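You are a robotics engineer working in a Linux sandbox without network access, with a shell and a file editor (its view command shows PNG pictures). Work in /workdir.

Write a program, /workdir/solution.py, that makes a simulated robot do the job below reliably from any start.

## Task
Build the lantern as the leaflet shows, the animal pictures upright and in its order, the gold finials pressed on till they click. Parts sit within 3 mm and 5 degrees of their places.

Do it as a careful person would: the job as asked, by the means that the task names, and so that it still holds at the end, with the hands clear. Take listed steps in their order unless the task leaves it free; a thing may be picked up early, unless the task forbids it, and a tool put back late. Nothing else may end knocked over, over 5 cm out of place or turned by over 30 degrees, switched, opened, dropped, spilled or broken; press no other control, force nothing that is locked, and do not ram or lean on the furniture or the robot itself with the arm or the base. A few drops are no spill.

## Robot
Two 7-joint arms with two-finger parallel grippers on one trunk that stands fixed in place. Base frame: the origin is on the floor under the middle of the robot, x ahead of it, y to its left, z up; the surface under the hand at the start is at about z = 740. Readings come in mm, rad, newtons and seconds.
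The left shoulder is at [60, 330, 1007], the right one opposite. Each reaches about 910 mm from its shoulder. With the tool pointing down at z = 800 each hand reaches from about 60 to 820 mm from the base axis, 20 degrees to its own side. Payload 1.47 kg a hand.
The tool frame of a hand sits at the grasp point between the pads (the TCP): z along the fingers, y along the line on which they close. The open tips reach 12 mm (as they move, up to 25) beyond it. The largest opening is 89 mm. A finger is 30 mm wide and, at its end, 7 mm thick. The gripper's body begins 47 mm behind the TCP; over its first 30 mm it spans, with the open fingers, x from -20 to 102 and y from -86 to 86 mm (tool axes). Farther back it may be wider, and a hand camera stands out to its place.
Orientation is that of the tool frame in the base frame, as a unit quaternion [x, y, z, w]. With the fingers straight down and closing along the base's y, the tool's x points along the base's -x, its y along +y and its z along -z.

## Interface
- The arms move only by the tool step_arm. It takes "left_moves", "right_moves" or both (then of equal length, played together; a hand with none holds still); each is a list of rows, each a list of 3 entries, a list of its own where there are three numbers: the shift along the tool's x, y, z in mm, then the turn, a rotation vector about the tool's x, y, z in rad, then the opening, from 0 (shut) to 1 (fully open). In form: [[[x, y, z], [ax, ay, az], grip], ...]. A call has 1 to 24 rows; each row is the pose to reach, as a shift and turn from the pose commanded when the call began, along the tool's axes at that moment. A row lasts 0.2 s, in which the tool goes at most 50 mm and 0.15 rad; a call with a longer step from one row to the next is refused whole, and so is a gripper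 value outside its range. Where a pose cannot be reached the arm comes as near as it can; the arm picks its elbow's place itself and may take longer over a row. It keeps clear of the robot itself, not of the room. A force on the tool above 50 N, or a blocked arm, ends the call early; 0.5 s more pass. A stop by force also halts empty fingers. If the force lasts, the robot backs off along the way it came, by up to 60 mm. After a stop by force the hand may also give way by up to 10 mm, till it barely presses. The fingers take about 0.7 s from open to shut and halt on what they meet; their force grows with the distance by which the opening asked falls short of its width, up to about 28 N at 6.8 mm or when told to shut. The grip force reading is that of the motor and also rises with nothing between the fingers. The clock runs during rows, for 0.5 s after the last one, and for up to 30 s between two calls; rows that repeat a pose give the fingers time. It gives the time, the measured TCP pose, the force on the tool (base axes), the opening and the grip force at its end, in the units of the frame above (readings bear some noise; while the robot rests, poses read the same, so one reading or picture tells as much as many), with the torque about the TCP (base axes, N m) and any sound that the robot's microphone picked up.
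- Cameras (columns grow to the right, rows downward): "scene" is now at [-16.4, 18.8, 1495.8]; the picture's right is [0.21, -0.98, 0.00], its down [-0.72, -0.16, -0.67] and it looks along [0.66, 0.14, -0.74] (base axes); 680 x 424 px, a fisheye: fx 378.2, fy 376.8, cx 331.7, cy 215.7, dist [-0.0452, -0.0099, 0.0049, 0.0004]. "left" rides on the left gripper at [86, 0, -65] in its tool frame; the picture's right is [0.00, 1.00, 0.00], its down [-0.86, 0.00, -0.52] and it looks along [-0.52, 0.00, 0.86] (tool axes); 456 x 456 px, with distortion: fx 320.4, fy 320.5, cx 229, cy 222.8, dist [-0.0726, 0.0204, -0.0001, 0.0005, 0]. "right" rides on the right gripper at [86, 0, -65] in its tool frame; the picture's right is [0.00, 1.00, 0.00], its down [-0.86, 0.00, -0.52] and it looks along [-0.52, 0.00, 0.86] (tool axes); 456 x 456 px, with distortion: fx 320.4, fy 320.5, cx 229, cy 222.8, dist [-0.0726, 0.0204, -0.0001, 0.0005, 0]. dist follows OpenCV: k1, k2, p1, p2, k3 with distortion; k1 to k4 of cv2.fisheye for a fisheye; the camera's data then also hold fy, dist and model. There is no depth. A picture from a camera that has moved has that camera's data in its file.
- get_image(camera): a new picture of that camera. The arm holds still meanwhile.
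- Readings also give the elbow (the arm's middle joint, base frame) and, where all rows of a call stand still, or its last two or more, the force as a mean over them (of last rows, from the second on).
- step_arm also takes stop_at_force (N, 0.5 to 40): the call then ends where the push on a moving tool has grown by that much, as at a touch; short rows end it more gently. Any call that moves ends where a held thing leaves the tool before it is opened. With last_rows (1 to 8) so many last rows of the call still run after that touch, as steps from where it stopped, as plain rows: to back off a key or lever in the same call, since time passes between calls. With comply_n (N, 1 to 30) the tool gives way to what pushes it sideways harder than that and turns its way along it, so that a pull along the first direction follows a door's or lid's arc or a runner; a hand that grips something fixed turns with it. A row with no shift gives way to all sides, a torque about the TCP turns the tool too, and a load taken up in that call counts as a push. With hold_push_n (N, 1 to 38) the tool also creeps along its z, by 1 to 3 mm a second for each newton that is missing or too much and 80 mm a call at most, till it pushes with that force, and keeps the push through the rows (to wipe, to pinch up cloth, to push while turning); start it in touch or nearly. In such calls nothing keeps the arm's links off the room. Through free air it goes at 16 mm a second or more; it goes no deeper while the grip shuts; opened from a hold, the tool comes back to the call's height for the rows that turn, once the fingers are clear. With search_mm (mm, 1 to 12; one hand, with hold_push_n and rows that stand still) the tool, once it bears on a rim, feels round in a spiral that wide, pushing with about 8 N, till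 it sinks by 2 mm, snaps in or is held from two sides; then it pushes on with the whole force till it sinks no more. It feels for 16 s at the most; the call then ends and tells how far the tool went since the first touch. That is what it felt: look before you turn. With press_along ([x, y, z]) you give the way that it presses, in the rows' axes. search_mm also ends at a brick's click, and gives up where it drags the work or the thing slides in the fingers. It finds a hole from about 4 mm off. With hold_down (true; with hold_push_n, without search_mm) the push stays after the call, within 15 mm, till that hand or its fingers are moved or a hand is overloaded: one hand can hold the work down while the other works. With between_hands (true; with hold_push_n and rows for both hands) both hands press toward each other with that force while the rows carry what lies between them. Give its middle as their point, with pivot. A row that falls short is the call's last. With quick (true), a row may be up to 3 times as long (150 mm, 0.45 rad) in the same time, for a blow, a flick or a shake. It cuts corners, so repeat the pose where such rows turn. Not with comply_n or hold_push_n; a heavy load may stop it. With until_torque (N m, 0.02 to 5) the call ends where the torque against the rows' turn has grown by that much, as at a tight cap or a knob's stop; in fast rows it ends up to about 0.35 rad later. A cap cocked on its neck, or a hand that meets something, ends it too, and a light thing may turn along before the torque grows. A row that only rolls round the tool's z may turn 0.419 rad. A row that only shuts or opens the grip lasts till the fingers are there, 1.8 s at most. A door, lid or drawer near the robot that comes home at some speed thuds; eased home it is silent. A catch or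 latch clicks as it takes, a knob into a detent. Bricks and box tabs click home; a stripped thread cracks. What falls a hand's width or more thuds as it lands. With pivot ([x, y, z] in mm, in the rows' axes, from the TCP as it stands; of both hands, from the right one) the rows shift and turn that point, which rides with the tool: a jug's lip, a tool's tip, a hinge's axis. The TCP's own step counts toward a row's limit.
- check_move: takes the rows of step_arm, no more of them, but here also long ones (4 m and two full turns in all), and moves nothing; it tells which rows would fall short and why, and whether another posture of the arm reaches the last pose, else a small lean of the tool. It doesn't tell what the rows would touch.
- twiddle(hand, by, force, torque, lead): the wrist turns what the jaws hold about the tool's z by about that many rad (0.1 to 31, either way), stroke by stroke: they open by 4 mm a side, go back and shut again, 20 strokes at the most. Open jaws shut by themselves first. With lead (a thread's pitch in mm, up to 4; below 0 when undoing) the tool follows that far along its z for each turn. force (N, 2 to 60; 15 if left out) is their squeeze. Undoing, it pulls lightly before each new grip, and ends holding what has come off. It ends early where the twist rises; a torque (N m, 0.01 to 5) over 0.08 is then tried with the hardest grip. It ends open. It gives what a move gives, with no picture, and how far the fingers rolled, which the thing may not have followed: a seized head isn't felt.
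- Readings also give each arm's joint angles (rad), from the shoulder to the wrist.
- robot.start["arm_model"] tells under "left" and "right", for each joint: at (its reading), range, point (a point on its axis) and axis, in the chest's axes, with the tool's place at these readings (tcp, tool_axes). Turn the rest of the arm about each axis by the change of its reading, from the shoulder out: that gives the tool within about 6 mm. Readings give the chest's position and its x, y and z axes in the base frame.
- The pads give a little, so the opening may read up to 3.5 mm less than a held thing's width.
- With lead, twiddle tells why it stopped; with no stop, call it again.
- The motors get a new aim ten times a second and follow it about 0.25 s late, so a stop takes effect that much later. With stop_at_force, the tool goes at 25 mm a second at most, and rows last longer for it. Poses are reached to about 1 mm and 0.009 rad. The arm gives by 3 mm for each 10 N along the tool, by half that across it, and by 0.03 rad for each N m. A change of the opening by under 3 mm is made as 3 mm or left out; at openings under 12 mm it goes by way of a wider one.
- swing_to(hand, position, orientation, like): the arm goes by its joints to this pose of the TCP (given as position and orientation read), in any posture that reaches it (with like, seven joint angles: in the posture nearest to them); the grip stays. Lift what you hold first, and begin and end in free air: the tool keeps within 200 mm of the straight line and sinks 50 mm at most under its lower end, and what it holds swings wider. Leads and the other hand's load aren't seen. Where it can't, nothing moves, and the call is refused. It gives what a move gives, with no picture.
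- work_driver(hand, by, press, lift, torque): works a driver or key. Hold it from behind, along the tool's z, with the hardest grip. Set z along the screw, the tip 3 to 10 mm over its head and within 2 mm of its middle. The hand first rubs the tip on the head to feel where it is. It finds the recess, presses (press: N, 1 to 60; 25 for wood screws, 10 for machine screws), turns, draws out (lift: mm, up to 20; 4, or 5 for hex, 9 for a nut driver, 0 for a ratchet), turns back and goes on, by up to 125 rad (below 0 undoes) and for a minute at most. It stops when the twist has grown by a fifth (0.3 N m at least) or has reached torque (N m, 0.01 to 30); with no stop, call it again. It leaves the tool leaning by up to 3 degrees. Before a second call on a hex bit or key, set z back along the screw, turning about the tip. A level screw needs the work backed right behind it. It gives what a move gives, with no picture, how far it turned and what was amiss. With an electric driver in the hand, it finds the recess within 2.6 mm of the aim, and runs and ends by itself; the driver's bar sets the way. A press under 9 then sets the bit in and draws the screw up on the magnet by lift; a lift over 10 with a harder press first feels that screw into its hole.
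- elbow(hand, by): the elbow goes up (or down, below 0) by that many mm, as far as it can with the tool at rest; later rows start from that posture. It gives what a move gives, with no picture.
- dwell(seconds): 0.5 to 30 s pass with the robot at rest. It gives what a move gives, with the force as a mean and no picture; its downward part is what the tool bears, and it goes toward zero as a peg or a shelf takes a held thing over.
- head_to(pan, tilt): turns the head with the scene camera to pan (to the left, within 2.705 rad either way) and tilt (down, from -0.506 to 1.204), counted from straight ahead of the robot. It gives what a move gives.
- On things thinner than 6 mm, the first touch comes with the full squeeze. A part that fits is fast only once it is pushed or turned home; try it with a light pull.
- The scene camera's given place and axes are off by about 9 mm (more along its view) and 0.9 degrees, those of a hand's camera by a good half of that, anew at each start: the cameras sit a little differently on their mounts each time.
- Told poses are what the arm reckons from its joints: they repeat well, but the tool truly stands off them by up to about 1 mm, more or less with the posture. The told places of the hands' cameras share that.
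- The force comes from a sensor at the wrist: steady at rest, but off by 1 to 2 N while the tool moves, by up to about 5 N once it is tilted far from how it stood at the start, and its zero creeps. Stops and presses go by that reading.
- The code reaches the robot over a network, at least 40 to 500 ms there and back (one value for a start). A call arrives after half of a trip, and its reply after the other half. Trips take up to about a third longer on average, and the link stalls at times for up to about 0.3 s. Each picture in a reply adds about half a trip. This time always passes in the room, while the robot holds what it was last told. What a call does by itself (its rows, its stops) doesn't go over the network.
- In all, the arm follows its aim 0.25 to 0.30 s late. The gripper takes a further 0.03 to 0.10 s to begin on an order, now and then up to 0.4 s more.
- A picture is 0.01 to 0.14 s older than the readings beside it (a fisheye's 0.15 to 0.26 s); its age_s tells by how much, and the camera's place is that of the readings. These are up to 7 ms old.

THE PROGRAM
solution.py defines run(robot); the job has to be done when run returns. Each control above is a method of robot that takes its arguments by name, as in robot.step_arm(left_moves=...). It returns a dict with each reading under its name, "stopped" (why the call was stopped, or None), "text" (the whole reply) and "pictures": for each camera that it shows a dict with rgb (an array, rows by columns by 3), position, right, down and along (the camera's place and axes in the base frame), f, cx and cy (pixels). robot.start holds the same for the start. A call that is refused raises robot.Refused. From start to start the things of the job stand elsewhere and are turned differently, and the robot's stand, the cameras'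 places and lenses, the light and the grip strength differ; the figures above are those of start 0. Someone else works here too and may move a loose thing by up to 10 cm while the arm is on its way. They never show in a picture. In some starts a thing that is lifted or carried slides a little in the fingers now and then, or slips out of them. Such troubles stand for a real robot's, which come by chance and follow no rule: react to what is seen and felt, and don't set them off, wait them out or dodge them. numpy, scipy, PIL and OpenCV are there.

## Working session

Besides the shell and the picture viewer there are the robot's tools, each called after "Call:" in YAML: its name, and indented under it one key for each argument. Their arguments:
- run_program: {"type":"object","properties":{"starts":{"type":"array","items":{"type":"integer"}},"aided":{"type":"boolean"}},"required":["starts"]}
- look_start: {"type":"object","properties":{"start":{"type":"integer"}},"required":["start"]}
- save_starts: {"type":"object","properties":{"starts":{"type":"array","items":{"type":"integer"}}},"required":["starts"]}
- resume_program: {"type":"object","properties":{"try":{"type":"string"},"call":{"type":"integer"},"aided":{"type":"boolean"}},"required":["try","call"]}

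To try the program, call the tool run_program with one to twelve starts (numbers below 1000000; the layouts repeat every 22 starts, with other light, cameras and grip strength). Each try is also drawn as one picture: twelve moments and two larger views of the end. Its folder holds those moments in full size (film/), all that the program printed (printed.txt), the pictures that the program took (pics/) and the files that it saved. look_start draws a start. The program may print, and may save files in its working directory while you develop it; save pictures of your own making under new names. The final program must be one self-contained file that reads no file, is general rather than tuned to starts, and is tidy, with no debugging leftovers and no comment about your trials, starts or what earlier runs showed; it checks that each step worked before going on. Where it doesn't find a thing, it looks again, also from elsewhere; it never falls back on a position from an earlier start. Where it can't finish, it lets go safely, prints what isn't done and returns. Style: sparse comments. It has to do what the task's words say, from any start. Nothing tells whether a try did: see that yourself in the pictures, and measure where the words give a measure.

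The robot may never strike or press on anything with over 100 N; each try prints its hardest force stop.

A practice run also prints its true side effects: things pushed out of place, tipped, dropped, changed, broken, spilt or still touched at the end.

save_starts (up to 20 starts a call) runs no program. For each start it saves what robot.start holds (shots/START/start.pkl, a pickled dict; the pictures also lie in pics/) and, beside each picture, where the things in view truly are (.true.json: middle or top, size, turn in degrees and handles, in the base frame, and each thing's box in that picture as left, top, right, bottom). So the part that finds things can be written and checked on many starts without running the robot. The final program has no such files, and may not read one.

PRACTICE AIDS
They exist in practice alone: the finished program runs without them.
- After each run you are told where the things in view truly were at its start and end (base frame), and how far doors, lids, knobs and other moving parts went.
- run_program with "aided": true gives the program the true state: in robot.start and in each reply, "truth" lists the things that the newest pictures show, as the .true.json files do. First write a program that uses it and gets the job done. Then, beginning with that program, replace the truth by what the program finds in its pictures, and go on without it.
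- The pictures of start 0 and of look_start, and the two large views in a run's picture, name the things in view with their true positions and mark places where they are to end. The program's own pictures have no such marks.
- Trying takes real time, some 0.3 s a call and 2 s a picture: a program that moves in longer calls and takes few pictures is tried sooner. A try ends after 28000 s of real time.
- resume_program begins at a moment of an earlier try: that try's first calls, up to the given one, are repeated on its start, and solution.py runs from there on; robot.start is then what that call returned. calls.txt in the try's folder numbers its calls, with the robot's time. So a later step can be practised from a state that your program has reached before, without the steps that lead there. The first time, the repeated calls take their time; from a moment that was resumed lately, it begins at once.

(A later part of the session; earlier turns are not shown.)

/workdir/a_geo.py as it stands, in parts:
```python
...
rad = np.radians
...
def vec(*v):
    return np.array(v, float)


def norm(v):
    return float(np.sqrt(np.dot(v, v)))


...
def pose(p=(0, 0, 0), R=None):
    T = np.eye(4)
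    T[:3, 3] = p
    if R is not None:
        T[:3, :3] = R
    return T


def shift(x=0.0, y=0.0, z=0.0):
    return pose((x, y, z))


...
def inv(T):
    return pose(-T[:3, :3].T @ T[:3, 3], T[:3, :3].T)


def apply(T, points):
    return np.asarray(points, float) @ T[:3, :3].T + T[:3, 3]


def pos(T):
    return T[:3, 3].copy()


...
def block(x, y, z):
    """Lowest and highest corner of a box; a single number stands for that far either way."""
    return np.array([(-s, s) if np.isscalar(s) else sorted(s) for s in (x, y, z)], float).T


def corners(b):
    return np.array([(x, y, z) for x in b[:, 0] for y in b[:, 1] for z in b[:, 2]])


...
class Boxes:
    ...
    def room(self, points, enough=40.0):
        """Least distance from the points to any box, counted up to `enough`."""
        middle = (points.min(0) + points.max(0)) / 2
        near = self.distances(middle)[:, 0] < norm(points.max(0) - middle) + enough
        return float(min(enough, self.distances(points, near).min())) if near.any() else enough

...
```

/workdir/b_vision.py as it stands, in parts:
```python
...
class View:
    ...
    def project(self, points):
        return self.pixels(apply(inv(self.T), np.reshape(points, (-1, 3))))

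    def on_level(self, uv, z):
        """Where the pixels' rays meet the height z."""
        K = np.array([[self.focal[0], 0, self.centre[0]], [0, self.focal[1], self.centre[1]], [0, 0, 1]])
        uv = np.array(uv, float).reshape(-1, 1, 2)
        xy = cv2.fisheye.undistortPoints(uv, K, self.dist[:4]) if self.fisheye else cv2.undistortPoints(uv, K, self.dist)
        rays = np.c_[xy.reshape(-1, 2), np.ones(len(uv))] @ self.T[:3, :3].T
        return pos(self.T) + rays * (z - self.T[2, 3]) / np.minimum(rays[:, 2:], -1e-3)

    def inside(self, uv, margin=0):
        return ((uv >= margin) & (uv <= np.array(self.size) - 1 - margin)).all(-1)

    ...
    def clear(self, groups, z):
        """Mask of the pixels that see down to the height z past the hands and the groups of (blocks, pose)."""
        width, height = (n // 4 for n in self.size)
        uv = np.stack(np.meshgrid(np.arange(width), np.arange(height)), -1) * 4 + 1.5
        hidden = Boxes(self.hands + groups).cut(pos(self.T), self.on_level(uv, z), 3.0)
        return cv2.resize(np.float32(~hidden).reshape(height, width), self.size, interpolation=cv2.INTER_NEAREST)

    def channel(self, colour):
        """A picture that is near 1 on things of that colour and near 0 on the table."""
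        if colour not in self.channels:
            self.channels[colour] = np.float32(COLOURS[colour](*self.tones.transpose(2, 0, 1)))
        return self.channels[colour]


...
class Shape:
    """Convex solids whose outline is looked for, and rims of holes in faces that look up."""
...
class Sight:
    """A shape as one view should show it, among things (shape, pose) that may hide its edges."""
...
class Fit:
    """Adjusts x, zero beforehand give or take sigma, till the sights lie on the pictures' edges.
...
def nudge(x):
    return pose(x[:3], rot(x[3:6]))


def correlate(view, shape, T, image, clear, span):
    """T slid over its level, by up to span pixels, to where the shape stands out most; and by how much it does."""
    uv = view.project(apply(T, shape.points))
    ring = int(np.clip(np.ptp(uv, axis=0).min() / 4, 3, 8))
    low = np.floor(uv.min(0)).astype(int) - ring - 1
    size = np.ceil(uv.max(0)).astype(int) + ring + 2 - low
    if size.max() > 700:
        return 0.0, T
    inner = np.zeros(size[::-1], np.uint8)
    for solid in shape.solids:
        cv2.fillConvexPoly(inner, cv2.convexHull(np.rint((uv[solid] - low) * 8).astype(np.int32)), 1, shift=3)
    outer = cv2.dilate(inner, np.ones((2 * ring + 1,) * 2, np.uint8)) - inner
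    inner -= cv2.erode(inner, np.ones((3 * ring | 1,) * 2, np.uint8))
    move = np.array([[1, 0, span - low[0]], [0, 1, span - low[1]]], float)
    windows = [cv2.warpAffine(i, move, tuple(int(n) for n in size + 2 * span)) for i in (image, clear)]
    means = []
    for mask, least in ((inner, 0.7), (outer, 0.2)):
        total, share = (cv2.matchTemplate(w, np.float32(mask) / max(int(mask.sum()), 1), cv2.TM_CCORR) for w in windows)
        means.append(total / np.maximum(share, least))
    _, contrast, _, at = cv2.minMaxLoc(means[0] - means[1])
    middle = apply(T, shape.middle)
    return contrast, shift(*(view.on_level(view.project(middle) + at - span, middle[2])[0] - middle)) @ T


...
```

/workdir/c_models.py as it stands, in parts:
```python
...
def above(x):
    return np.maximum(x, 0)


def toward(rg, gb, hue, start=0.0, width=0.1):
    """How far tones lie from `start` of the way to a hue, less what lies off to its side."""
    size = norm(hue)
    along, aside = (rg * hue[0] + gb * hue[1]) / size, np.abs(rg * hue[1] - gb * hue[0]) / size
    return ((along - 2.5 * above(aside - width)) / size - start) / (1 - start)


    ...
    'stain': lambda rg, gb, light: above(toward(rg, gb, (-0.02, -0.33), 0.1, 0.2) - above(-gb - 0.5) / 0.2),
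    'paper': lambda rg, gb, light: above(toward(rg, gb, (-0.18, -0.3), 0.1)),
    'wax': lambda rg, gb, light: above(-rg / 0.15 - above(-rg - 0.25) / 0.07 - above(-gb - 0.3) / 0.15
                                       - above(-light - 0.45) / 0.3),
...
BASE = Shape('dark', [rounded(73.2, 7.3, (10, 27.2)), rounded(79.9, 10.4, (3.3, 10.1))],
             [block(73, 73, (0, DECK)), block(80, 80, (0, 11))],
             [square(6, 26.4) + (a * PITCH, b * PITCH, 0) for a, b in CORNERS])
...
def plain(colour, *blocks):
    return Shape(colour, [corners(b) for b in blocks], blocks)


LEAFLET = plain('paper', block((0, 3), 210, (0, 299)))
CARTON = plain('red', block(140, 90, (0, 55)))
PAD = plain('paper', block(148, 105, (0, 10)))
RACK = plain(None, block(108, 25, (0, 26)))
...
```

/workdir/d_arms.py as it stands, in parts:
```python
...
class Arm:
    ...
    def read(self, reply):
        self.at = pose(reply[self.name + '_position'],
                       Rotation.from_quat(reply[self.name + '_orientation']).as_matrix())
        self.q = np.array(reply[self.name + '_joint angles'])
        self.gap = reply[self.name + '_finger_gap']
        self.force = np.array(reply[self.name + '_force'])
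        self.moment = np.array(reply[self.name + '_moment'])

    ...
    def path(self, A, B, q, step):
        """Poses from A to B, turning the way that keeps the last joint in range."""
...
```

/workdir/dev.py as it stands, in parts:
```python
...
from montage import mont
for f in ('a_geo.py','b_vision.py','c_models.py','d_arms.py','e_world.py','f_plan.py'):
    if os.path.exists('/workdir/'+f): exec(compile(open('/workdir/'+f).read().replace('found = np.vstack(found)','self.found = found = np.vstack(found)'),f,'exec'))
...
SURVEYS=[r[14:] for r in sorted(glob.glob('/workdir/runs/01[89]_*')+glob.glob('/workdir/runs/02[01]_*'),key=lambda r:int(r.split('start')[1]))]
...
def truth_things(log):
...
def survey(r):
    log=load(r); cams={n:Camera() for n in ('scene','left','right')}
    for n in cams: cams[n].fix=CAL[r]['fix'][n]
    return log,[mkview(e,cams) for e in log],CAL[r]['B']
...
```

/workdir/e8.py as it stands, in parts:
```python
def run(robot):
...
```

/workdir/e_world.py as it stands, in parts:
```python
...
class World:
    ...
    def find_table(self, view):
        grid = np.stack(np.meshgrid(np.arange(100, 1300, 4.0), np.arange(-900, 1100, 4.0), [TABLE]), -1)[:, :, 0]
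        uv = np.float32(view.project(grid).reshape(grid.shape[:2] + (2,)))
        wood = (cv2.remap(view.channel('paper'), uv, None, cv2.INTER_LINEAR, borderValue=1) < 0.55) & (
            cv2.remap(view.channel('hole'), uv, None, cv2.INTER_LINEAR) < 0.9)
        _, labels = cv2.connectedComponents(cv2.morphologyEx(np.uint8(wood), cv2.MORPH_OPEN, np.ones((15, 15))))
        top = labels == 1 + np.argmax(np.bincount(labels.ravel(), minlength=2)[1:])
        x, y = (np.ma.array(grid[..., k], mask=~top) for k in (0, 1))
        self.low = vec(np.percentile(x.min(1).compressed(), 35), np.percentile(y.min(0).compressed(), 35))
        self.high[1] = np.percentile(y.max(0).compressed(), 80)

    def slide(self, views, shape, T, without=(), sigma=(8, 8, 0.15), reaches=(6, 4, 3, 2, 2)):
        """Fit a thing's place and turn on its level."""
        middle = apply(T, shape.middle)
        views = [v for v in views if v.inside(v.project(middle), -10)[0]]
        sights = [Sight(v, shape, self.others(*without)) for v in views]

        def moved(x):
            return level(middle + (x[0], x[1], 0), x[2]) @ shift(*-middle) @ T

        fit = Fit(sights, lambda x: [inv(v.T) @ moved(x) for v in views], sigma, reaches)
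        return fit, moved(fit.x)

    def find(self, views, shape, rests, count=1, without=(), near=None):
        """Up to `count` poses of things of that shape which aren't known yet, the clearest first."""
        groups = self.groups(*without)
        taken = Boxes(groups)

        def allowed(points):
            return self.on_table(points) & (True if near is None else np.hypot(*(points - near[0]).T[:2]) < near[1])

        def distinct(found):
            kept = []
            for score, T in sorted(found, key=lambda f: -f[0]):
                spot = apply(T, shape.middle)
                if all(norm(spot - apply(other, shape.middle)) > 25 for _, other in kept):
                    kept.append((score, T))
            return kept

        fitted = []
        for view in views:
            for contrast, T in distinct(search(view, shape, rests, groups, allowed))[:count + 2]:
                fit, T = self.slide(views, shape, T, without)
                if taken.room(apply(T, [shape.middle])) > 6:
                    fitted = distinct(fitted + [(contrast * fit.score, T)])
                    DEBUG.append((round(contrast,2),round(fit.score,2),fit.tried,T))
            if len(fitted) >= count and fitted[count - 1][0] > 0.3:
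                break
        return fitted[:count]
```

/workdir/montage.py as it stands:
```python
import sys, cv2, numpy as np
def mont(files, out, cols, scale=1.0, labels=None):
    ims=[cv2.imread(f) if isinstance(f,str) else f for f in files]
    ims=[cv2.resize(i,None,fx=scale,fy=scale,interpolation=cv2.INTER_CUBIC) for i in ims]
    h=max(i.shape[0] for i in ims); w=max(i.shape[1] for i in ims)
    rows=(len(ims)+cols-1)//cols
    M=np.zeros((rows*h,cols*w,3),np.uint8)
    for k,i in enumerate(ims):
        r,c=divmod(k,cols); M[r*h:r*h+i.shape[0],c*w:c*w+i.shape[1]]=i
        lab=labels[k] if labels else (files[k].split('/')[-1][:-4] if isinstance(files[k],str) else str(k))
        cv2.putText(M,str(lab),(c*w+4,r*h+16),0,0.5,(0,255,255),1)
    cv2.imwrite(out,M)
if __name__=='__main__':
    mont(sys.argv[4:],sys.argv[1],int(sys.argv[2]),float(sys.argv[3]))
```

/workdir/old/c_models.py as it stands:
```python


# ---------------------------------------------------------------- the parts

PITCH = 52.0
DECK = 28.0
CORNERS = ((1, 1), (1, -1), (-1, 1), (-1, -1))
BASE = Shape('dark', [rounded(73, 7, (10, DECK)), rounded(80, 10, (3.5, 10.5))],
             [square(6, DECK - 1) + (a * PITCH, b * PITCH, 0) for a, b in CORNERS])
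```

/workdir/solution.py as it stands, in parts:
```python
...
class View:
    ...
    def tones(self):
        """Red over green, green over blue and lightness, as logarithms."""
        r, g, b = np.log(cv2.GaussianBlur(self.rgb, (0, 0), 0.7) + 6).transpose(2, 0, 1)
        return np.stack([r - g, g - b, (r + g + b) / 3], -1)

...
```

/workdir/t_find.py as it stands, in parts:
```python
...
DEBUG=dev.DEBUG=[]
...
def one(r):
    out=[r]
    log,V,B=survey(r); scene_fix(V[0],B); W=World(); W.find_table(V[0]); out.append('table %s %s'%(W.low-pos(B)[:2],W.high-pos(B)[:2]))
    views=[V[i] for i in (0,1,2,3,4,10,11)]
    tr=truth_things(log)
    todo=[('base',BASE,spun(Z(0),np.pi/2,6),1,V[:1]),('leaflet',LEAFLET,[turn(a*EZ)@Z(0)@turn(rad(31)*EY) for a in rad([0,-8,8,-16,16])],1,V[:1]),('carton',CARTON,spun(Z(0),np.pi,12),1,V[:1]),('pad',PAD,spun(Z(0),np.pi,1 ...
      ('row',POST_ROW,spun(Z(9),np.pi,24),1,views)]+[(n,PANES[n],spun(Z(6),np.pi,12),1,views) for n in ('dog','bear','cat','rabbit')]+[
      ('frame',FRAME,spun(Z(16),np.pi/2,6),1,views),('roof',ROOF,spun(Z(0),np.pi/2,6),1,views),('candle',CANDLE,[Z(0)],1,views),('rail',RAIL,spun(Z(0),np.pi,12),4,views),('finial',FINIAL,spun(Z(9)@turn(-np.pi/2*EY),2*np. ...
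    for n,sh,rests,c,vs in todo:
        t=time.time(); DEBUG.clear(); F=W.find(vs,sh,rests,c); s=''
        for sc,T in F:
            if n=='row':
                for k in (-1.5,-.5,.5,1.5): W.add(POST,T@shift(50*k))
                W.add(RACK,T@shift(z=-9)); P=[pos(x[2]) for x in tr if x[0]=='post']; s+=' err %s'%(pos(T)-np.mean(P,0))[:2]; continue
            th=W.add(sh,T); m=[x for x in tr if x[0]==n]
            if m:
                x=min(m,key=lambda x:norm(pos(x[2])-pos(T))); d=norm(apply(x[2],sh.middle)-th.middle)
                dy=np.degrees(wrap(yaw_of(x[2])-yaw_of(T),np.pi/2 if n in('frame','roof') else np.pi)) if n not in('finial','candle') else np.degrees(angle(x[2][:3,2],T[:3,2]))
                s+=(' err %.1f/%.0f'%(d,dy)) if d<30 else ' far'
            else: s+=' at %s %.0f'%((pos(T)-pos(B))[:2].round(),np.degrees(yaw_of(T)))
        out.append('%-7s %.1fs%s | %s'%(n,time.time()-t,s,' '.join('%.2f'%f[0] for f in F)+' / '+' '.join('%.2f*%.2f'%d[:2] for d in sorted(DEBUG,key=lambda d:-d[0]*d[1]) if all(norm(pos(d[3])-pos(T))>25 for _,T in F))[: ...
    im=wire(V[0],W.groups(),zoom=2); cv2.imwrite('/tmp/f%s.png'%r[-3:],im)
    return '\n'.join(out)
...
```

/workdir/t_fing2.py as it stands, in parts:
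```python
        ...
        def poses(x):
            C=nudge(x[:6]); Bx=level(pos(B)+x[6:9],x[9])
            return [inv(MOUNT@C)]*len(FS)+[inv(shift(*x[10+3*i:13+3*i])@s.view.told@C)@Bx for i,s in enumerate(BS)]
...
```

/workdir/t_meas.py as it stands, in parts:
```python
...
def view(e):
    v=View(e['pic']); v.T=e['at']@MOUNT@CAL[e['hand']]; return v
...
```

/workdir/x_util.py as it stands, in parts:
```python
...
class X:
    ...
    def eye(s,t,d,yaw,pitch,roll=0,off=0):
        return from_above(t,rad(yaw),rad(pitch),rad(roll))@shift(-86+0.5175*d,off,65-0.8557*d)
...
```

```bash
cd /workdir; ps aux --sort=-%cpu | head -5 | cut -c1-150; for k in dog bear cat rabbit frame roof candle rail finial; do grep "^$k" /tmp/find.txt | cut -c1-110 | awk 'NR<=17' | sed 's/  */ /g' | tr '\n' ';' | cut -c1-1100; echo; done
```

```text
USER       PID %CPU %MEM    VSZ   RSS TTY      STAT START   TIME COMMAND
root         1  0.3  0.3  65388 13172 ?        S<Ll 03:21   1:10 /process_api --firecracker-init --addr 0.0.0.0:2024 --max-ws-buffer-size 32768 --bloc
root        15  0.0  0.0      0     0 ?        I    03:21   0:01 [rcu_preempt]
root       432  0.0  0.0   5556  1088 ?        Sl   03:21   0:01 line_io_tools/binary_backend --uid 1000 --gid 1000 --startup-timeout 60 --env {"AWS_C
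dog 5.4s err 2.9/-1 | 0.29 / 0.13*0.58 0.14*0.16;dog 2.4s err 2.9/-1 | 0.30 / 0.33*0.15;dog 1.9s err 3.9/-0 | 0.36 / 0.29*0.29;dog 5.6s err 2.6/0 | 0.27 / 0.31*0.14 0.23*0.12;dog 4.7s err 3.1/0 | 0.28 / 0.32*0.15 0.29*0.13;dog 4.9s err 1.2/1 | 0.22 / 0.42*0.18 0.29*0.16;dog 4.3s err 2.3/0 | 0.22 / 0.27*0.15 0.25*0.12;dog 1.7s err 2.5/-0 | 0.32 / 0.31*0.13;dog 5.6s err 1.5/0 | 0.25 / 0.39*0.11 0.29*0.14;dog 4.8s err 2.9/-1 | 0.30 / 0.39*0.13 0.34*0.13;dog 4.0s err 2.3/1 | 0.28 / 0.31*0.21 0.27*0.19;dog 1.1s err 4.2/1 | 0.30 / 0.29*0.23 0.31*0.13;dog 2.7s err 2.7/1 | 0.43 / ;dog 1.5s err 2.5/0 | 0.31 / 0.21*0.24;dog 2.1s err 0.9/0 | 0.30 / 0.21*0.17 0.22*0.16;dog 5.4s err 1.1/1 | 0.22 / 0.33*0.28 0.23*0.30;dog 6.1s err 1.6/0 | 0.28 / ;

bear 4.1s err 0.9/0 | 0.21 / 0.33*0.20;bear 5.2s err 2.5/0 | 0.25 / 0.39*0.26 0.16*0.34;bear 4.5s err 2.7/0 | 0.23 / 0.33*0.21 0.12*0.24;bear 4.0s err 1.7/0 | 0.17 / 0.34*0.15 0.17*0.26;bear 3.1s err 2.2/0 | 0.13 / 0.32*0.19 0.34*0.16;bear 3.8s err 2.2/0 | 0.11 / 0.34*0.20 0.33*0.20;bear 2.9s err 4.3/-8 | 0.17 / 0.32*0.14 0.20*0.20;bear 3.6s err 1.6/0 | 0.24 / 0.33*0.10;bear 4.3s err 2.3/1 | 0.20 / 0.32*0.11 0.12*0.18;bear 3.7s err 0.8/-0 | 0.14 / 0.43*0.25 0.14*0.42;bear 2.4s err 2.1/-0 | 0.40 / 0.33*0.20;bear 2.6s err 2.0/0 | 0.23 / 0.33*0.14 0.33*0.12;bear 5.3s err 0.9/0 | 0.22 / 0.28*0.18 0.33*0.13;bear 2.9s err 7.6/-0 | 0.17 / 0.32*0.14;bear 3.9s err 1.8/-1 | 0.21 / 0.35*0.15 0.35*0.12;bear 4.5s err 2.1/0 | 0.15 / 0.16*0.37 0.36*0.14;bear 7.3s err 3.0/-0 | 0.17 / 0.33*0.22 0.34*0.21;

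cat 7.7s err 3.1/-4 | 0.14 / 0.30*0.09;cat 7.0s err 3.3/0 | 0.27 / 0.25*0.18;cat 6.1s err 0.6/-1 | 0.18 / 0.40*0.22 0.33*0.14;cat 5.6s err 1.2/-0 | 0.23 / ;cat 6.2s err 2.8/1 | 0.16 / 0.26*0.18 0.15*0.19;cat 4.0s err 1.9/-0 | 0.22 / 0.19*0.11;cat 6.2s err 3.1/2 | 0.14 / 0.43*0.16 0.27*0.08;cat 7.4s err 1.5/1 | 0.19 / 0.45*0.17 0.32*0.14;cat 8.1s err 1.2/-0 | 0.16 / 0.44*0.25 0.21*0.21;cat 5.5s err 0.7/-1 | 0.16 / 0.21*0.10 0.16*0.13;cat 6.0s err 2.4/-1 | 0.18 / 0.19*0.15 0.25*0.11;cat 3.9s err 4.4/0 | 0.21 / 0.30*0.12 0.31*0.10;cat 6.4s err 1.2/-0 | 0.17 / 0.19*0.22 0.16*0.18;cat 6.7s err 5.5/1 | 0.18 / 0.31*0.22 0.40*0.17;cat 5.6s err 0.2/-0 | 0.24 / 0.20*0.15 0.25*0.07;cat 4.8s err 1.8/-1 | 0.15 / 0.17*0.11;cat 6.1s err 4.2/1 | 0.24 / 0.22*0.13;

rabbit 7.9s err 3.4/1 | 0.15 / 0.42*0.16 0.26*0.16;rabbit 8.9s err 3.5/2 | 0.26 / 0.40*0.12 0.34*0.13;rabbit 7.5s err 3.9/0 | 0.27 / 0.46*0.17 0.19*0.17;rabbit 8.6s err 3.7/1 | 0.24 / 0.30*0.20 0.32*0.15;rabbit 7.0s err 2.8/-1 | 0.19 / 0.34*0.17 0.26*0.10;rabbit 6.5s err 1.2/-1 | 0.23 / 0.39*0.13 0.42*0.12;rabbit 7.6s err 2.3/0 | 0.27 / 0.23*0.17 0.19*0.18;rabbit 9.3s err 4.0/1 | 0.24 / 0.25*0.20 0.37*0.13;rabbit 8.1s err 4.2/-0 | 0.22 / 0.35*0.12 0.31*0.12;rabbit 7.6s err 3.5/1 | 0.27 / 0.29*0.21 0.34*0.12;rabbit 5.4s err 3.2/2 | 0.19 / 0.41*0.16 0.26*0.19;rabbit 6.3s err 3.7/2 | 0.27 / 0.36*0.15 0.14*0.30;rabbit 8.9s err 1.1/2 | 0.25 / 0.25*0.19 0.30*0.14;rabbit 5.3s err 1.9/-1 | 0.22 / 0.37*0.17 0.28*0.09;rabbit 8.6s err 2.0/1 | 0.26 / 0.35*0.24 0.31*0.22;rabbit 9.5s err 1.6/-1 | 0.22 / 0.37*0.12 0.39*0.11;rabbit 7.5s err 3.1/2 | 0.21 / 0.32*0.13 0.32*0.13;

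frame 2.6s err 1.5/-1 | 0.31 / 0.37*0.31 0.50*0.19;frame 2.9s err 2.2/-0 | 0.38 / 0.36*0.36 0.49*0.22;frame 2.8s err 3.0/1 | 0.36 / 0.60*0.38 0.51*0.24;frame 2.5s err 1.9/-1 | 0.39 / 0.36*0.49 0.49*0.18;frame 2.4s err 2.7/-1 | 0.34 / 0.38*0.50 0.50*0.22;frame 2.5s err 2.2/0 | 0.42 / 0.36*0.46 0.51*0.23;frame 2.6s err 1.2/-1 | 0.31 / 0.34*0.43 0.26*0.13;frame 2.5s err 2.1/-0 | 0.36 / 0.37*0.36 0.47*0.20;frame 2.2s err 1.5/0 | 0.34 / 0.50*0.23 0.40*0.07;frame 2.6s err 2.0/-0 | 0.42 / 0.49*0.24 0.31*0.10;frame 1.8s err 1.2/-1 | 0.38 / 0.48*0.12 0.33*0.07;frame 2.1s err 0.4/-0 | 0.40 / 0.64*0.40 0.35*0.41;frame 2.2s err 0.6/-0 | 0.40 / 0.61*0.37 0.33*0.39;frame 2.0s err 1.1/1 | 0.32 / 0.51*0.23 0.29*0.17;frame 2.8s err 1.3/1 | 0.36 / 0.52*0.24 0.35*0.35;frame 2.7s err 2.6/-0 | 0.34 / 0.52*0.21 0.29*0.15;frame 2.7s err 0.3/-0 | 0.42 / 0.47*0.15 0.39*0.15;

roof 0.8s err 1.1/-0 | 0.43 / 0.26*0.17 0.16*0.15;roof 0.8s err 0.7/0 | 0.47 / 0.17*0.77 0.23*0.09;roof 1.0s err 1.3/0 | 0.47 / 0.21*0.28 0.14*0.13;roof 0.8s err 0.9/0 | 0.40 / 0.14*0.78 0.14*0.08;roof 0.7s err 1.4/-0 | 0.38 / 0.17*0.17 0.15*0.11;roof 0.8s err 1.3/0 | 0.39 / 0.17*0.15 0.22*0.10;roof 1.2s err 1.0/0 | 0.42 / 0.20*0.32;roof 0.8s err 0.9/-0 | 0.48 / 0.17*0.61 0.16*0.64;roof 0.9s err 1.6/-0 | 0.43 / 0.18*0.21 0.19*0.12;roof 0.8s err 0.5/-0 | 0.51 / 0.25*0.27;roof 1.2s err 0.5/-0 | 0.59 / 0.20*0.11 0.12*0.10;roof 0.7s err 1.9/-0 | 0.45 / 0.16*0.39;roof 0.8s err 0.8/0 | 0.44 / 0.26*0.19 0.17*0.15;roof 0.7s err 0.8/0 | 0.38 / 0.23*0.11 0.15*0.12;roof 0.8s err 1.7/-0 | 0.47 / 0.15*0.19 0.16*0.15;roof 0.9s err 1.0/0 | 0.38 / 0.24*0.18 0.19*0.08;roof 0.7s err 0.7/-0 | 0.38 / 0.17*0.26 0.21*0.17;

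candle 2.2s err 1.5/0 | 0.74 / 0.40*0.50 0.37*0.44;candle 0.6s err 2.2/0 | 0.63 / ;candle 0.5s err 1.2/0 | 0.53 / ;candle 0.5s far | 0.33 / ;candle 2.1s err 1.3/0 | 0.63 / 0.35*0.48 0.32*0.31;candle 2.1s err 0.8/0 | 0.71 / 0.69*0.42 0.51*0.22;candle 2.9s err 1.5/0 | 0.63 / 0.44*0.39 0.38*0.43;candle 0.5s err 1.2/0 | 0.61 / ;candle 0.5s err 0.8/0 | 0.62 / 0.40*0.28 0.34*0.11;candle 0.5s err 0.6/0 | 0.59 / ;candle 0.4s err 2.3/0 | 0.60 / ;candle 1.3s far | 0.35 / 0.47*0.34 0.27*0.27;candle 0.5s err 1.0/0 | 0.66 / 0.44*0.32 0.38*0.25;candle 1.6s err 1.4/0 | 0.69 / 0.44*0.46 0.33*0.30;candle 3.8s err 3.8/0 | 0.55 / 0.30*0.34 0.44*0.22;candle 0.9s err 0.8/0 | 0.60 / 0.47*0.17;candle 0.7s err 1.7/0 | 0.66 / 0.43*0.33 0.32*0.16;

rail 7.6s err 1.2/-0 err 2.0/1 err 1.0/-1 err 1.4/-0 | 0.45 0.37 0.36 0.29 / ;rail 10.0s err 2.5/-1 err 2.3/-0 err 1.5/1 err 2.6/-0 | 0.42 0.42 0.40 0.36 / 0.28*0.11;rail 1.6s err 1.0/-0 err 2.3/-0 err 2.9/-1 err 0.8/1 | 0.50 0.46 0.42 0.39 / ;rail 1.6s err 1.5/1 err 2.1/-0 err 0.5/0 err 1.8/-1 | 0.46 0.45 0.43 0.36 / ;rail 5.9s err 1.6/0 err 2.1/-1 err 1.1/-3 err 3.1/4 | 0.47 0.39 0.30 0.24 / 0.21*0.26 0.20*0.19;rail 2.1s err 1.7/-2 err 1.1/1 err 1.7/0 err 3.3/-0 | 0.39 0.37 0.35 0.31 / ;rail 1.8s err 1.0/0 err 1.1/0 err 0.2/-0 err 1.8/1 | 0.47 0.41 0.39 0.37 / ;rail 5.7s err 1.8/1 err 2.3/-1 err 1.0/-0 err 3.4/1 | 0.49 0.41 0.40 0.39 / 0.34*0.43 0.39*0.36;rail 6.7s err 1.3/1 err 1.8/1 err 3.9/0 err 1.9/0 | 0.49 0.49 0.35 0.22 / 0.12*0.13;rail 1.6s err 0.9/-0 err 0.6/-0 err 2.3/-0 err 1.6/-2 | 0.36 0.35 0.33 0.33 / ;rail 1.2s err 1.5/-0 err 2.9/0 err 2.3/1 err 1.7/-1 | 0.47 0.42 0.36 0.33 / ;rail 6.1s err 1.3/-0 err 1.1/-0 err 5.5/0 err 0.3/-1 | 0.59 0.39 0.39 0.36 / 0.25*0.00;rail 3.9s err 0.7/-0 err 1.0/-1 err 1.3/-0 err 1.8/0 | 0.47 0.47 0.40 0.32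 / 0.18*0.10 0.14*0.12;rail 1.2s 

finial 2.2s err 2.6/157 far far far | 0.61 0.47 0.38 0.38 / ;finial 0.9s far far far err 1.7/9 | 0.45 0.44 0.43 0.38 / ;finial 0.9s far far far err 4.0/167 | 0.38 0.36 0.34 0.31 / ;finial 2.5s far err 0.4/1 far far | 0.56 0.51 0.50 0.38 / ;finial 2.9s far err 4.5/173 err 3.0/163 far | 0.58 0.56 0.47 0.42 / ;finial 2.9s err 1.5/5 far far far | 0.53 0.49 0.47 0.39 / ;finial 1.7s far far err 3.6/160 far | 0.57 0.51 0.35 0.34 / ;finial 2.9s far err 1.1/10 far far | 0.62 0.51 0.51 0.39 / ;finial 1.9s far err 2.0/163 far far | 0.43 0.40 0.37 0.37 / ;finial 3.5s err 1.1/11 far far err 2.8/20 | 0.48 0.46 0.44 0.37 / ;finial 0.5s far err 4.4/178 far far | 0.53 0.41 0.36 0.35 / ;finial 3.3s far far far err 2.0/12 | 0.55 0.54 0.52 0.43 / ;finial 1.2s err 0.7/4 far far far | 0.47 0.37 0.34 0.32 / ;finial 2.9s err 0.6/10 far far far | 0.44 0.41 0.39 0.26 / ;finial 2.1s far far err 3.5/170 err 1.9/6 | 0.42 0.41 0.40 0.32 / ;finial 4.1s err 2.4/11 err 1.4/8 far far | 0.51 0.48 0.43 0.43 / ;finial 2.9s far far far err 1.1/15 | 0.49 0.47 0.46 0.42 / ;
```

```bash
cd /workdir && export OMP_NUM_THREADS=1 OPENBLAS_NUM_THREADS=1; cat > /tmp/p.py <<'E'
import sys; sys.path.insert(0,'/workdir')
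import cProfile,pstats,cv2
cv2.setNumThreads(1)
import t_find
cProfile.run('t_find.one(t_find.SURVEYS[3])','/tmp/prof')
pstats.Stats('/tmp/prof').sort_stats('tottime').print_stats(12)
E
timeout 300 python3 /tmp/p.py | cut -c1-150 | tail -22
```

```text
Wed Dec 30 09:18:42 2026    /tmp/prof

         3439678 function calls (3395463 primitive calls) in 70.911 seconds

   Ordered by: internal time
   List reduced from 385 to 12 due to restriction <12>

   ncalls  tottime  percall  cumtime  percall filename:lineno(function)
    40800   45.823    0.001   45.823    0.001 {matchTemplate}
   206096    5.139    0.000    5.139    0.000 {method 'reduce' of 'numpy.ufunc' objects}
    20400    4.080    0.000    4.080    0.000 {warpAffine}
     6849    2.703    0.000    6.811    0.001 a_geo.py:166(cut)
    10200    1.686    0.000   58.337    0.006 b_vision.py:238(correlate)
    46723    1.494    0.000    1.783    0.000 b_vision.py:27(pixels)
    61200    0.722    0.000   47.146    0.001 b_vision.py:255(<genexpr>)
    85728    0.652    0.000    0.692    0.000 a_geo.py:88(apply)
     1371    0.442    0.000    4.288    0.003 b_vision.py:168(measure)
    10200    0.428    0.000    0.428    0.000 {erode}
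     2622    0.392    0.000    0.732    0.000 b_vision.py:143(find_edges)
```

```bash
cd /workdir && export OMP_NUM_THREADS=1 OPENBLAS_NUM_THREADS=1; cat >> dev.py <<'E'
def scene_fix(v,B):
    v.camera.fix=np.eye(4); S=[Sight(v,BASE)]
    f=Fit(S,lambda x:[inv(v.told@nudge(x))@B],[5,5,8,.012,.012,.012],(15,10,7,5,3,2)); v.camera.fix=nudge(f.x); return f
E
cat > /tmp/a.py <<'E'
import sys; sys.path.insert(0,'/workdir')
from dev import *
pts={'pad':(400,590,10),'pad2':(240,450,10),'leaf':(300,-100,55),'wall':(530,330,60),'wallR':(-100,-690,50),'glare':(-150,550,0),'floorL':(-200,760,0),'front':(-390,0,0),'shadow':(420,-400,0)}
R={k:[] for k in pts}; R['candle']=[]; R['candleH']=[]
for r in SURVEYS:
    log,V,B=survey(r); v=V[0]; scene_fix(v,B)
    def tone(v,P,k=3):
        u,w=np.rint(v.project(P)[0]).astype(int); return np.median(v.tones[w-k:w+k+1,u-k:u+k+1].reshape(-1,3),0)
    for k,p in pts.items(): R[k].append(tone(v,pos(B)+p))
    for n,s,T in truth_things(log):
        if n=='candle':
            R['candle'].append(tone(v,pos(T)+(0,0,25),2))
            for u in V[1:]:
                if u.inside(u.project(pos(T)+(0,0,25)),10)[0] and u.clear([],790)[tuple(np.rint(u.project(pos(T)+(0,0,25))[0][::-1]).astype(int))]: R['candleH'].append(tone(u,pos(T)+(0,0,25),4))
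for k,a in R.items(): print('%-8s'%k,len(a),*np.percentile(a,(3,50,97),axis=0).T)
E
python3 /tmp/a.py
```

```text
pad      22 [-0.56 -0.55 -0.53] [-0.56 -0.53 -0.51] [0.21 0.29 0.32]
pad2     22 [-0.58 -0.56 -0.54] [-0.57 -0.54 -0.51] [0.23 0.29 0.34]
leaf     22 [-0.21 -0.18 -0.04] [-0.28 -0.19 -0.17] [-0.79  0.36  0.41]
wall     22 [-0.22 -0.21 -0.2 ] [-0.2  -0.18 -0.16] [0.37 0.43 0.46]
wallR    22 [-0.26 -0.25 -0.25] [-0.36 -0.34 -0.31] [0.18 0.25 0.31]
glare    22 [-0.09 -0.08 -0.06] [-0.04 -0.01  0.03] [0.64 0.72 0.81]
floorL   22 [-0.15 -0.14 -0.12] [-0.2  -0.18 -0.16] [-0.26 -0.14 -0.08]
front    22 [-0.27 -0.23 -0.13] [-0.5  -0.47 -0.15] [-0.94 -0.81  0.08]
shadow   22 [-0.18  0.02  0.04] [-0.26  0.01  0.03] [-0.56 -0.16  0.28]
candle   22 [-0.17 -0.15 -0.12] [-0.18 -0.14 -0.09] [0.05 0.32 0.48]
candleH  104 [-0.18 -0.16 -0.04] [-0.18 -0.12  0.03] [0.12 0.35 0.53]
```

```bash
cd /workdir && python3 - <<'E'
s=open('b_vision.py').read()
s=s[:s.index("def correlate(view")]
s+='''class Search:
    """Looks over a whole view, at a coarse scale, for a shape in one of its resting poses."""

    def __init__(self, view, shape, rests, groups):
        self.view, self.shape, self.rests = view, shape, rests
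        outline = apply(rests[0], shape.points)
        self.width, self.height = norm(np.ptp(outline, axis=0)), apply(rests[0], shape.middle)[2]
        pixels = self.width * view.focal[0] / max(1.2 * (view.T[2, 3] - self.height), 60)
        self.shrink = int(np.clip(np.ceil(pixels / 75), 1, 8))
        clear = view.clear(groups, outline[:, 2].max())
        self.image, self.clear = (cv2.resize(i, None, fx=1 / self.shrink, fy=1 / self.shrink, interpolation=cv2.INTER_AREA)
                                  for i in (np.minimum(view.channel(shape.colour), 1) * clear, clear))

    def correlate(self, T, span):
        """Slide T over its level, by up to span pixels, to where the shape stands out most.

        Gives by how much it stands out, the share of it that is in view and the pose.
        """
        P = apply(inv(self.view.T) @ T, self.shape.points)
        uv = (self.view.pixels(P) + 0.5) / self.shrink - 0.5
        ring = int(np.clip(np.ptp(uv, axis=0).min() / 6, 2, 4))
        low = np.floor(uv.min(0)).astype(int) - ring - 1
        size = np.ceil(uv.max(0)).astype(int) + ring + 2 - low
        if size.max() > 300 or P[:, 2].min() < 20:
            return 0.0, 0.0, T
        inner = np.zeros(size[::-1], np.uint8)
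        for solid in self.shape.solids:
            cv2.fillConvexPoly(inner, cv2.convexHull(np.rint((uv[solid] - low) * 8).astype(np.int32)), 1, shift=3)
        outer = cv2.dilate(inner, np.ones((2 * ring + 1,) * 2, np.uint8)) - inner
        inner -= cv2.erode(inner, np.ones((2 * ring + 3,) * 2, np.uint8))
        move = np.array([[1, 0, span - low[0]], [0, 1, span - low[1]]], float)
        windows = [cv2.warpAffine(i, move, tuple(int(n) for n in size + 2 * span)) for i in (self.image, self.clear)]
        (around, rim), (within, share) = ([cv2.matchTemplate(w, np.float32(mask) / max(int(mask.sum()), 1), cv2.TM_CCORR)
                                           for w in windows] for mask in (outer, inner))
        _, contrast, _, (u, v) = cv2.minMaxLoc(within / np.maximum(share, 0.6) - around / np.maximum(rim, 0.2))
        middle = apply(T, self.shape.middle)
        there = self.view.on_level(self.view.project(middle) + (vec(u, v) - span) * self.shrink, middle[2])[0]
        return contrast, float(share[v, u]), shift(*(there - middle)) @ T

    def candidates(self, allowed):
        v, u = np.nonzero(cv2.blur(self.image, (2, 2)) > 0.35)
        if not len(u):
            return []
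        seeds = self.view.on_level((np.c_[u, v] + 0.5) * self.shrink - 0.5, self.height)
        seeds = seeds[allowed(seeds)]
        _, cell, counts = np.unique(np.floor(seeds[:, :2] / (0.5 * self.width + 15)) @ (1, 1000), False, True, True)
        found = []
        for k in np.argsort(-counts)[:40]:
            seed = seeds[cell == k].mean(0)
            span = int(0.4 * self.width * self.view.focal[0] / self.shrink / norm(seed - pos(self.view.T))) + 3
            for reach in (span, span // 3 + 2):
                contrast, _, T = max((self.correlate(shift(*(seed - apply(rest, self.shape.middle))[:2]) @ rest, reach)
                                      for rest in self.rests), key=lambda c: c[0])
                seed = apply(T, self.shape.middle)
                if contrast < 0.1 or not allowed(seed[None])[0]:
                    break
            else:
                found.append((contrast, T))
        return found
'''
open('b_vision.py','w').write(s)
s=open('c_models.py').read()
s=s.replace("""    'paper': lambda rg, gb, light: above(toward(rg, gb, (-0.18, -0.3), 0.1)),
""","""    'paper': lambda rg, gb, light: above(np.minimum(toward(rg, gb, (-0.18, -0.18), 0.25), 1) - above(-rg - 0.3) / 0.12
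                                         - above(-light - 0.2) / 0.3),
    'sky': lambda rg, gb, light: above(toward(rg, gb, (-0.55, -0.53), 0.5)),
""")
s=s.replace("PAD = plain('paper',","PAD = plain('sky',")
s=s.replace("LEAFLET = plain('paper', block((0, 3), 210, (0, 299)))","LEAFLET = Shape('paper', [corners(block((0, 3), 210, (0, 80)))], [block((0, 3), 210, (0, 299))])")
open('c_models.py','w').write(s)
s=open('e_world.py').read()
old=s[s.index("        wood = (cv2.remap"):s.index("    def slide(")]
new='''        tones = cv2.blur(cv2.remap(view.tones, uv, None, cv2.INTER_LINEAR, borderValue=(1, 1, 1)), (3, 3))
        wood = (np.abs(tones[..., 0] + tones[..., 1]) < 0.19) & (tones[..., 2] > -0.7)
        _, labels = cv2.connectedComponents(cv2.morphologyEx(np.uint8(wood), cv2.MORPH_OPEN, np.ones((7, 7))))
        top = labels == 1 + np.argmax(np.bincount(labels.ravel(), minlength=2)[1:])
        x, y = (np.ma.array(grid[..., k], mask=~top) for k in (0, 1))
        self.low = vec(np.percentile(x.min(1).compressed(), 35), np.percentile(y.min(0).compressed(), 30))
        self.high = vec(np.percentile(x.max(1).compressed(), 90), np.percentile(y.max(0).compressed(), 70))

'''
s=s.replace(old,new)
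old=s[s.index("        fitted = []"):]
new='''        searches = [Search(view, shape, rests, groups) for view in views]
        rated = []
        for search in searches:
            for _, T in distinct(search.candidates(allowed))[:count + 5]:
                contrast, share = np.array([s.correlate(T, 3)[:2] for s in searches]).T
                contrast = contrast @ share / (share.sum() + 0.1)
                if contrast > 0.1:
                    fit, T = self.slide(views, shape, T, without)
                    if taken.room(apply(T, [shape.middle])) > 6:
                        rated = distinct(rated + [(contrast * fit.score, T)])
                        DEBUG.append((round(contrast,2),round(fit.score,2),fit.tried,T))
            if len(rated) >= count and rated[count - 1][0] > shape.clear:
                break
        return rated[:count]
'''
s=s.replace(old,new).replace('shape.clear','0.25')
open('e_world.py','w').write(s)
s=open('t_find.py').read()
s=s.replace("rad([0,-8,8,-16,16])],1,V[:1])","rad([0,-5,5,-10,10,-15,15])],1,views)").replace("12),1,V[:1])","12),1,views)")
s=s.replace("        out.append('%-7s","        out.append(r[-3:]+' %-7s")
open('t_find.py','w').write(s)
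E
cat > sumfind.py <<'E'
import re,numpy as np,collections
R=collections.defaultdict(list)
for l in open('/tmp/find.txt'):
    if l.startswith('table'): R['table'].append([float(x) for x in re.findall(r'-?\d+\.?\d*',l)]); continue
    m=re.match(r'(\d+) (\w+) +([\d.]+)s(.*)\| (.*) / (.*)',l)
    if m: R[m[2]].append((m[1],float(m[3]),m[4],[float(x) for x in m[5].split()],max([0]+[float(a)*float(b) for a,b in re.findall(r'([\d.]+)\*([\d.]+)',m[6])])))
print('table',*np.percentile(R.pop('table'),(0,50,100),axis=0).T)
for k,a in R.items():
    sc=[min(x[3]+[9]) for x in a]; fs=[x[4] for x in a]
    print('%-8s n %d t %.1f/%.1f true %.2f..%.2f false<=%.2f worst ratio %.2f'%(k,len(a),np.mean([x[1] for x in a]),max(x[1] for x in a),min(sc),np.median(sc),max(fs),max(f/s for f,s in zip(fs,sc))))
    if k in('leaflet','carton','pad','base'): print('    ',' '.join(re.sub(r'[ \[\].]+',' ',x[2][4:]).strip().replace(' ',',') for x in a))
    for x in a:
        e=[float(v) for v in re.findall(r'err ([\d.]+)/',x[2])]+[abs(float(v)) for m in re.findall(r'err \[(.*)\]',x[2]) for v in m.split()]
        if (k!='finial' and 'far' in x[2]) or max(e+[0])>6 or x[4]>0.7*min(x[3]+[9]) or len(x[3])!=(4 if k in('rail','finial') else 1): print('     !',x)
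E
export OMP_NUM_THREADS=1 OPENBLAS_NUM_THREADS=1; time timeout 570 python3 t_find.py > /tmp/find.txt; python3 sumfind.py
```

```text
table [-370.42  -364.085 -360.14 ] [-654.33  -642.815 -636.65 ] [479.78 483.82 489.9 ] [636.1  645.37 655.35]
base     n 22 t 1.5/2.1 true 0.54..0.59 false<=0.44 worst ratio 0.74
     0,0,0 -0,-0,0 0,0,0 0,0,0 -0,-0,-0 -0,0,-0 -0,-0,-0 0,0,-0 0,0,-1 0,0,0 0,0,-0 0,0,-0 0,-0,-0 0,0,-0 0,0,-0 0,-0,-0 -0,-0,-0 -0,0,-0 -1,-0,-0 -0,-0,-0 -0,-0,-0 -1,-0,-0
     ! ('220', 2.1, ' at [0. 0.] 0 ', [0.59], 0.4368000000000001)
leaflet  n 22 t 3.1/4.7 true 0.13..0.16 false<=0.11 worst ratio 0.79
     261,-91,1 255,-33,-4 254,-164,0 264,-67,-0 267,-125,2 252,-102,4 246,-112,-6 271,-110,-2 261,-24,3 254,-223,1 230,-179,7 260,-22,-2 270,-96,2 276,-184,0 258,-65,1 234,-180,-3 235,0,0 253,-90,-1 270,-161,3 263,-87,1 265,-141,-0 240,-94,1
     ! ('228', 3.7, ' at [261. -24.] 3 ', [0.13], 0.0924)
     ! ('231', 2.8, ' at [260. -22.] -2 ', [0.14], 0.1104)
carton   n 22 t 2.1/4.6 true 0.32..0.47 false<=0.37 worst ratio 0.81
     332,-553,-2 322,-552,-2 320,-554,-2 321,-553,-2 322,-545,-2 321,-554,-2 321,-554,-2 321,-554,-2 319,-556,-2 322,-548,1 322,-553,-2 321,-552,-2 323,-554,-2 324,-551,-2 324,-552,-2 320,-553,-2 322,-554,-2 324,-553,-2 323,-553,-2 323,-556,-2 322,-553,-2 321,-555,-2
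     ! ('235', 1.4, ' at [ 320. -553.] -2 ', [0.46], 0.372)
pad      n 22 t 1.2/2.4 true 0.29..0.37 false<=0.11 worst ratio 0.30
     322,521,3 320,520,3 320,522,3 335,521,3 320,521,3 336,519,3 321,520,3 321,519,3 320,520,3 321,520,3 336,521,3 339,519,3 336,521,3 321,520,3 338,521,3 322,520,3 324,520,3 321,520,3 319,521,3 320,519,3 336,521,3 335,520,3
row      n 22 t 6.7/12.8 true 0.17..0.25 false<=0.19 worst ratio 0.86
     ! ('227', 12.8, ' err [-0.22  0.71] ', [0.22], 0.1891)
dog      n 22 t 2.5/3.7 true 0.15..0.21 false<=0.05 worst ratio 0.34
bear     n 22 t 2.1/3.4 true 0.14..0.19 false<=0.03 worst ratio 0.24
     ! ('233', 1.2, ' err 7.6/-0 ', [0.17], 0)
cat      n 22 t 3.3/5.0 true 0.09..0.15 false<=0.05 worst ratio 0.28
rabbit   n 22 t 5.2/6.9 true 0.11..0.15 false<=0.04 worst ratio 0.33
frame    n 22 t 2.3/3.1 true 0.26..0.34 false<=0.19 worst ratio 0.72
     ! ('220', 2.6, ' err 1.6/-1 ', [0.26], 0.186)
roof     n 22 t 1.4/1.8 true 0.32..0.44 false<=0.09 worst ratio 0.21
candle   n 22 t 1.9/3.6 true 0.25..0.56 false<=0.32 worst ratio 0.54
     ! ('227', 3.1, ' far ', [0.25], 0.09000000000000001)
rail     n 22 t 5.0/8.7 true 0.14..0.24 false<=0.21 worst ratio 0.87
     ! ('240', 8.5, ' err 1.6/-0 err 1.3/-0 err 2.1/0 err 2.7/1 ', [0.42, 0.38, 0.26, 0.24], 0.20909999999999998)
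finial   n 22 t 2.1/3.7 true 0.19..0.30 false<=0.10 worst ratio 0.30
     ! ('241', 2.7, ' far err 2.9/4 err 3.9/177 err 6.2/170 ', [0.51, 0.4, 0.35, 0.29], 0)
real	7m39.800s
user	13m53.542s
sys	0m31.695s
```

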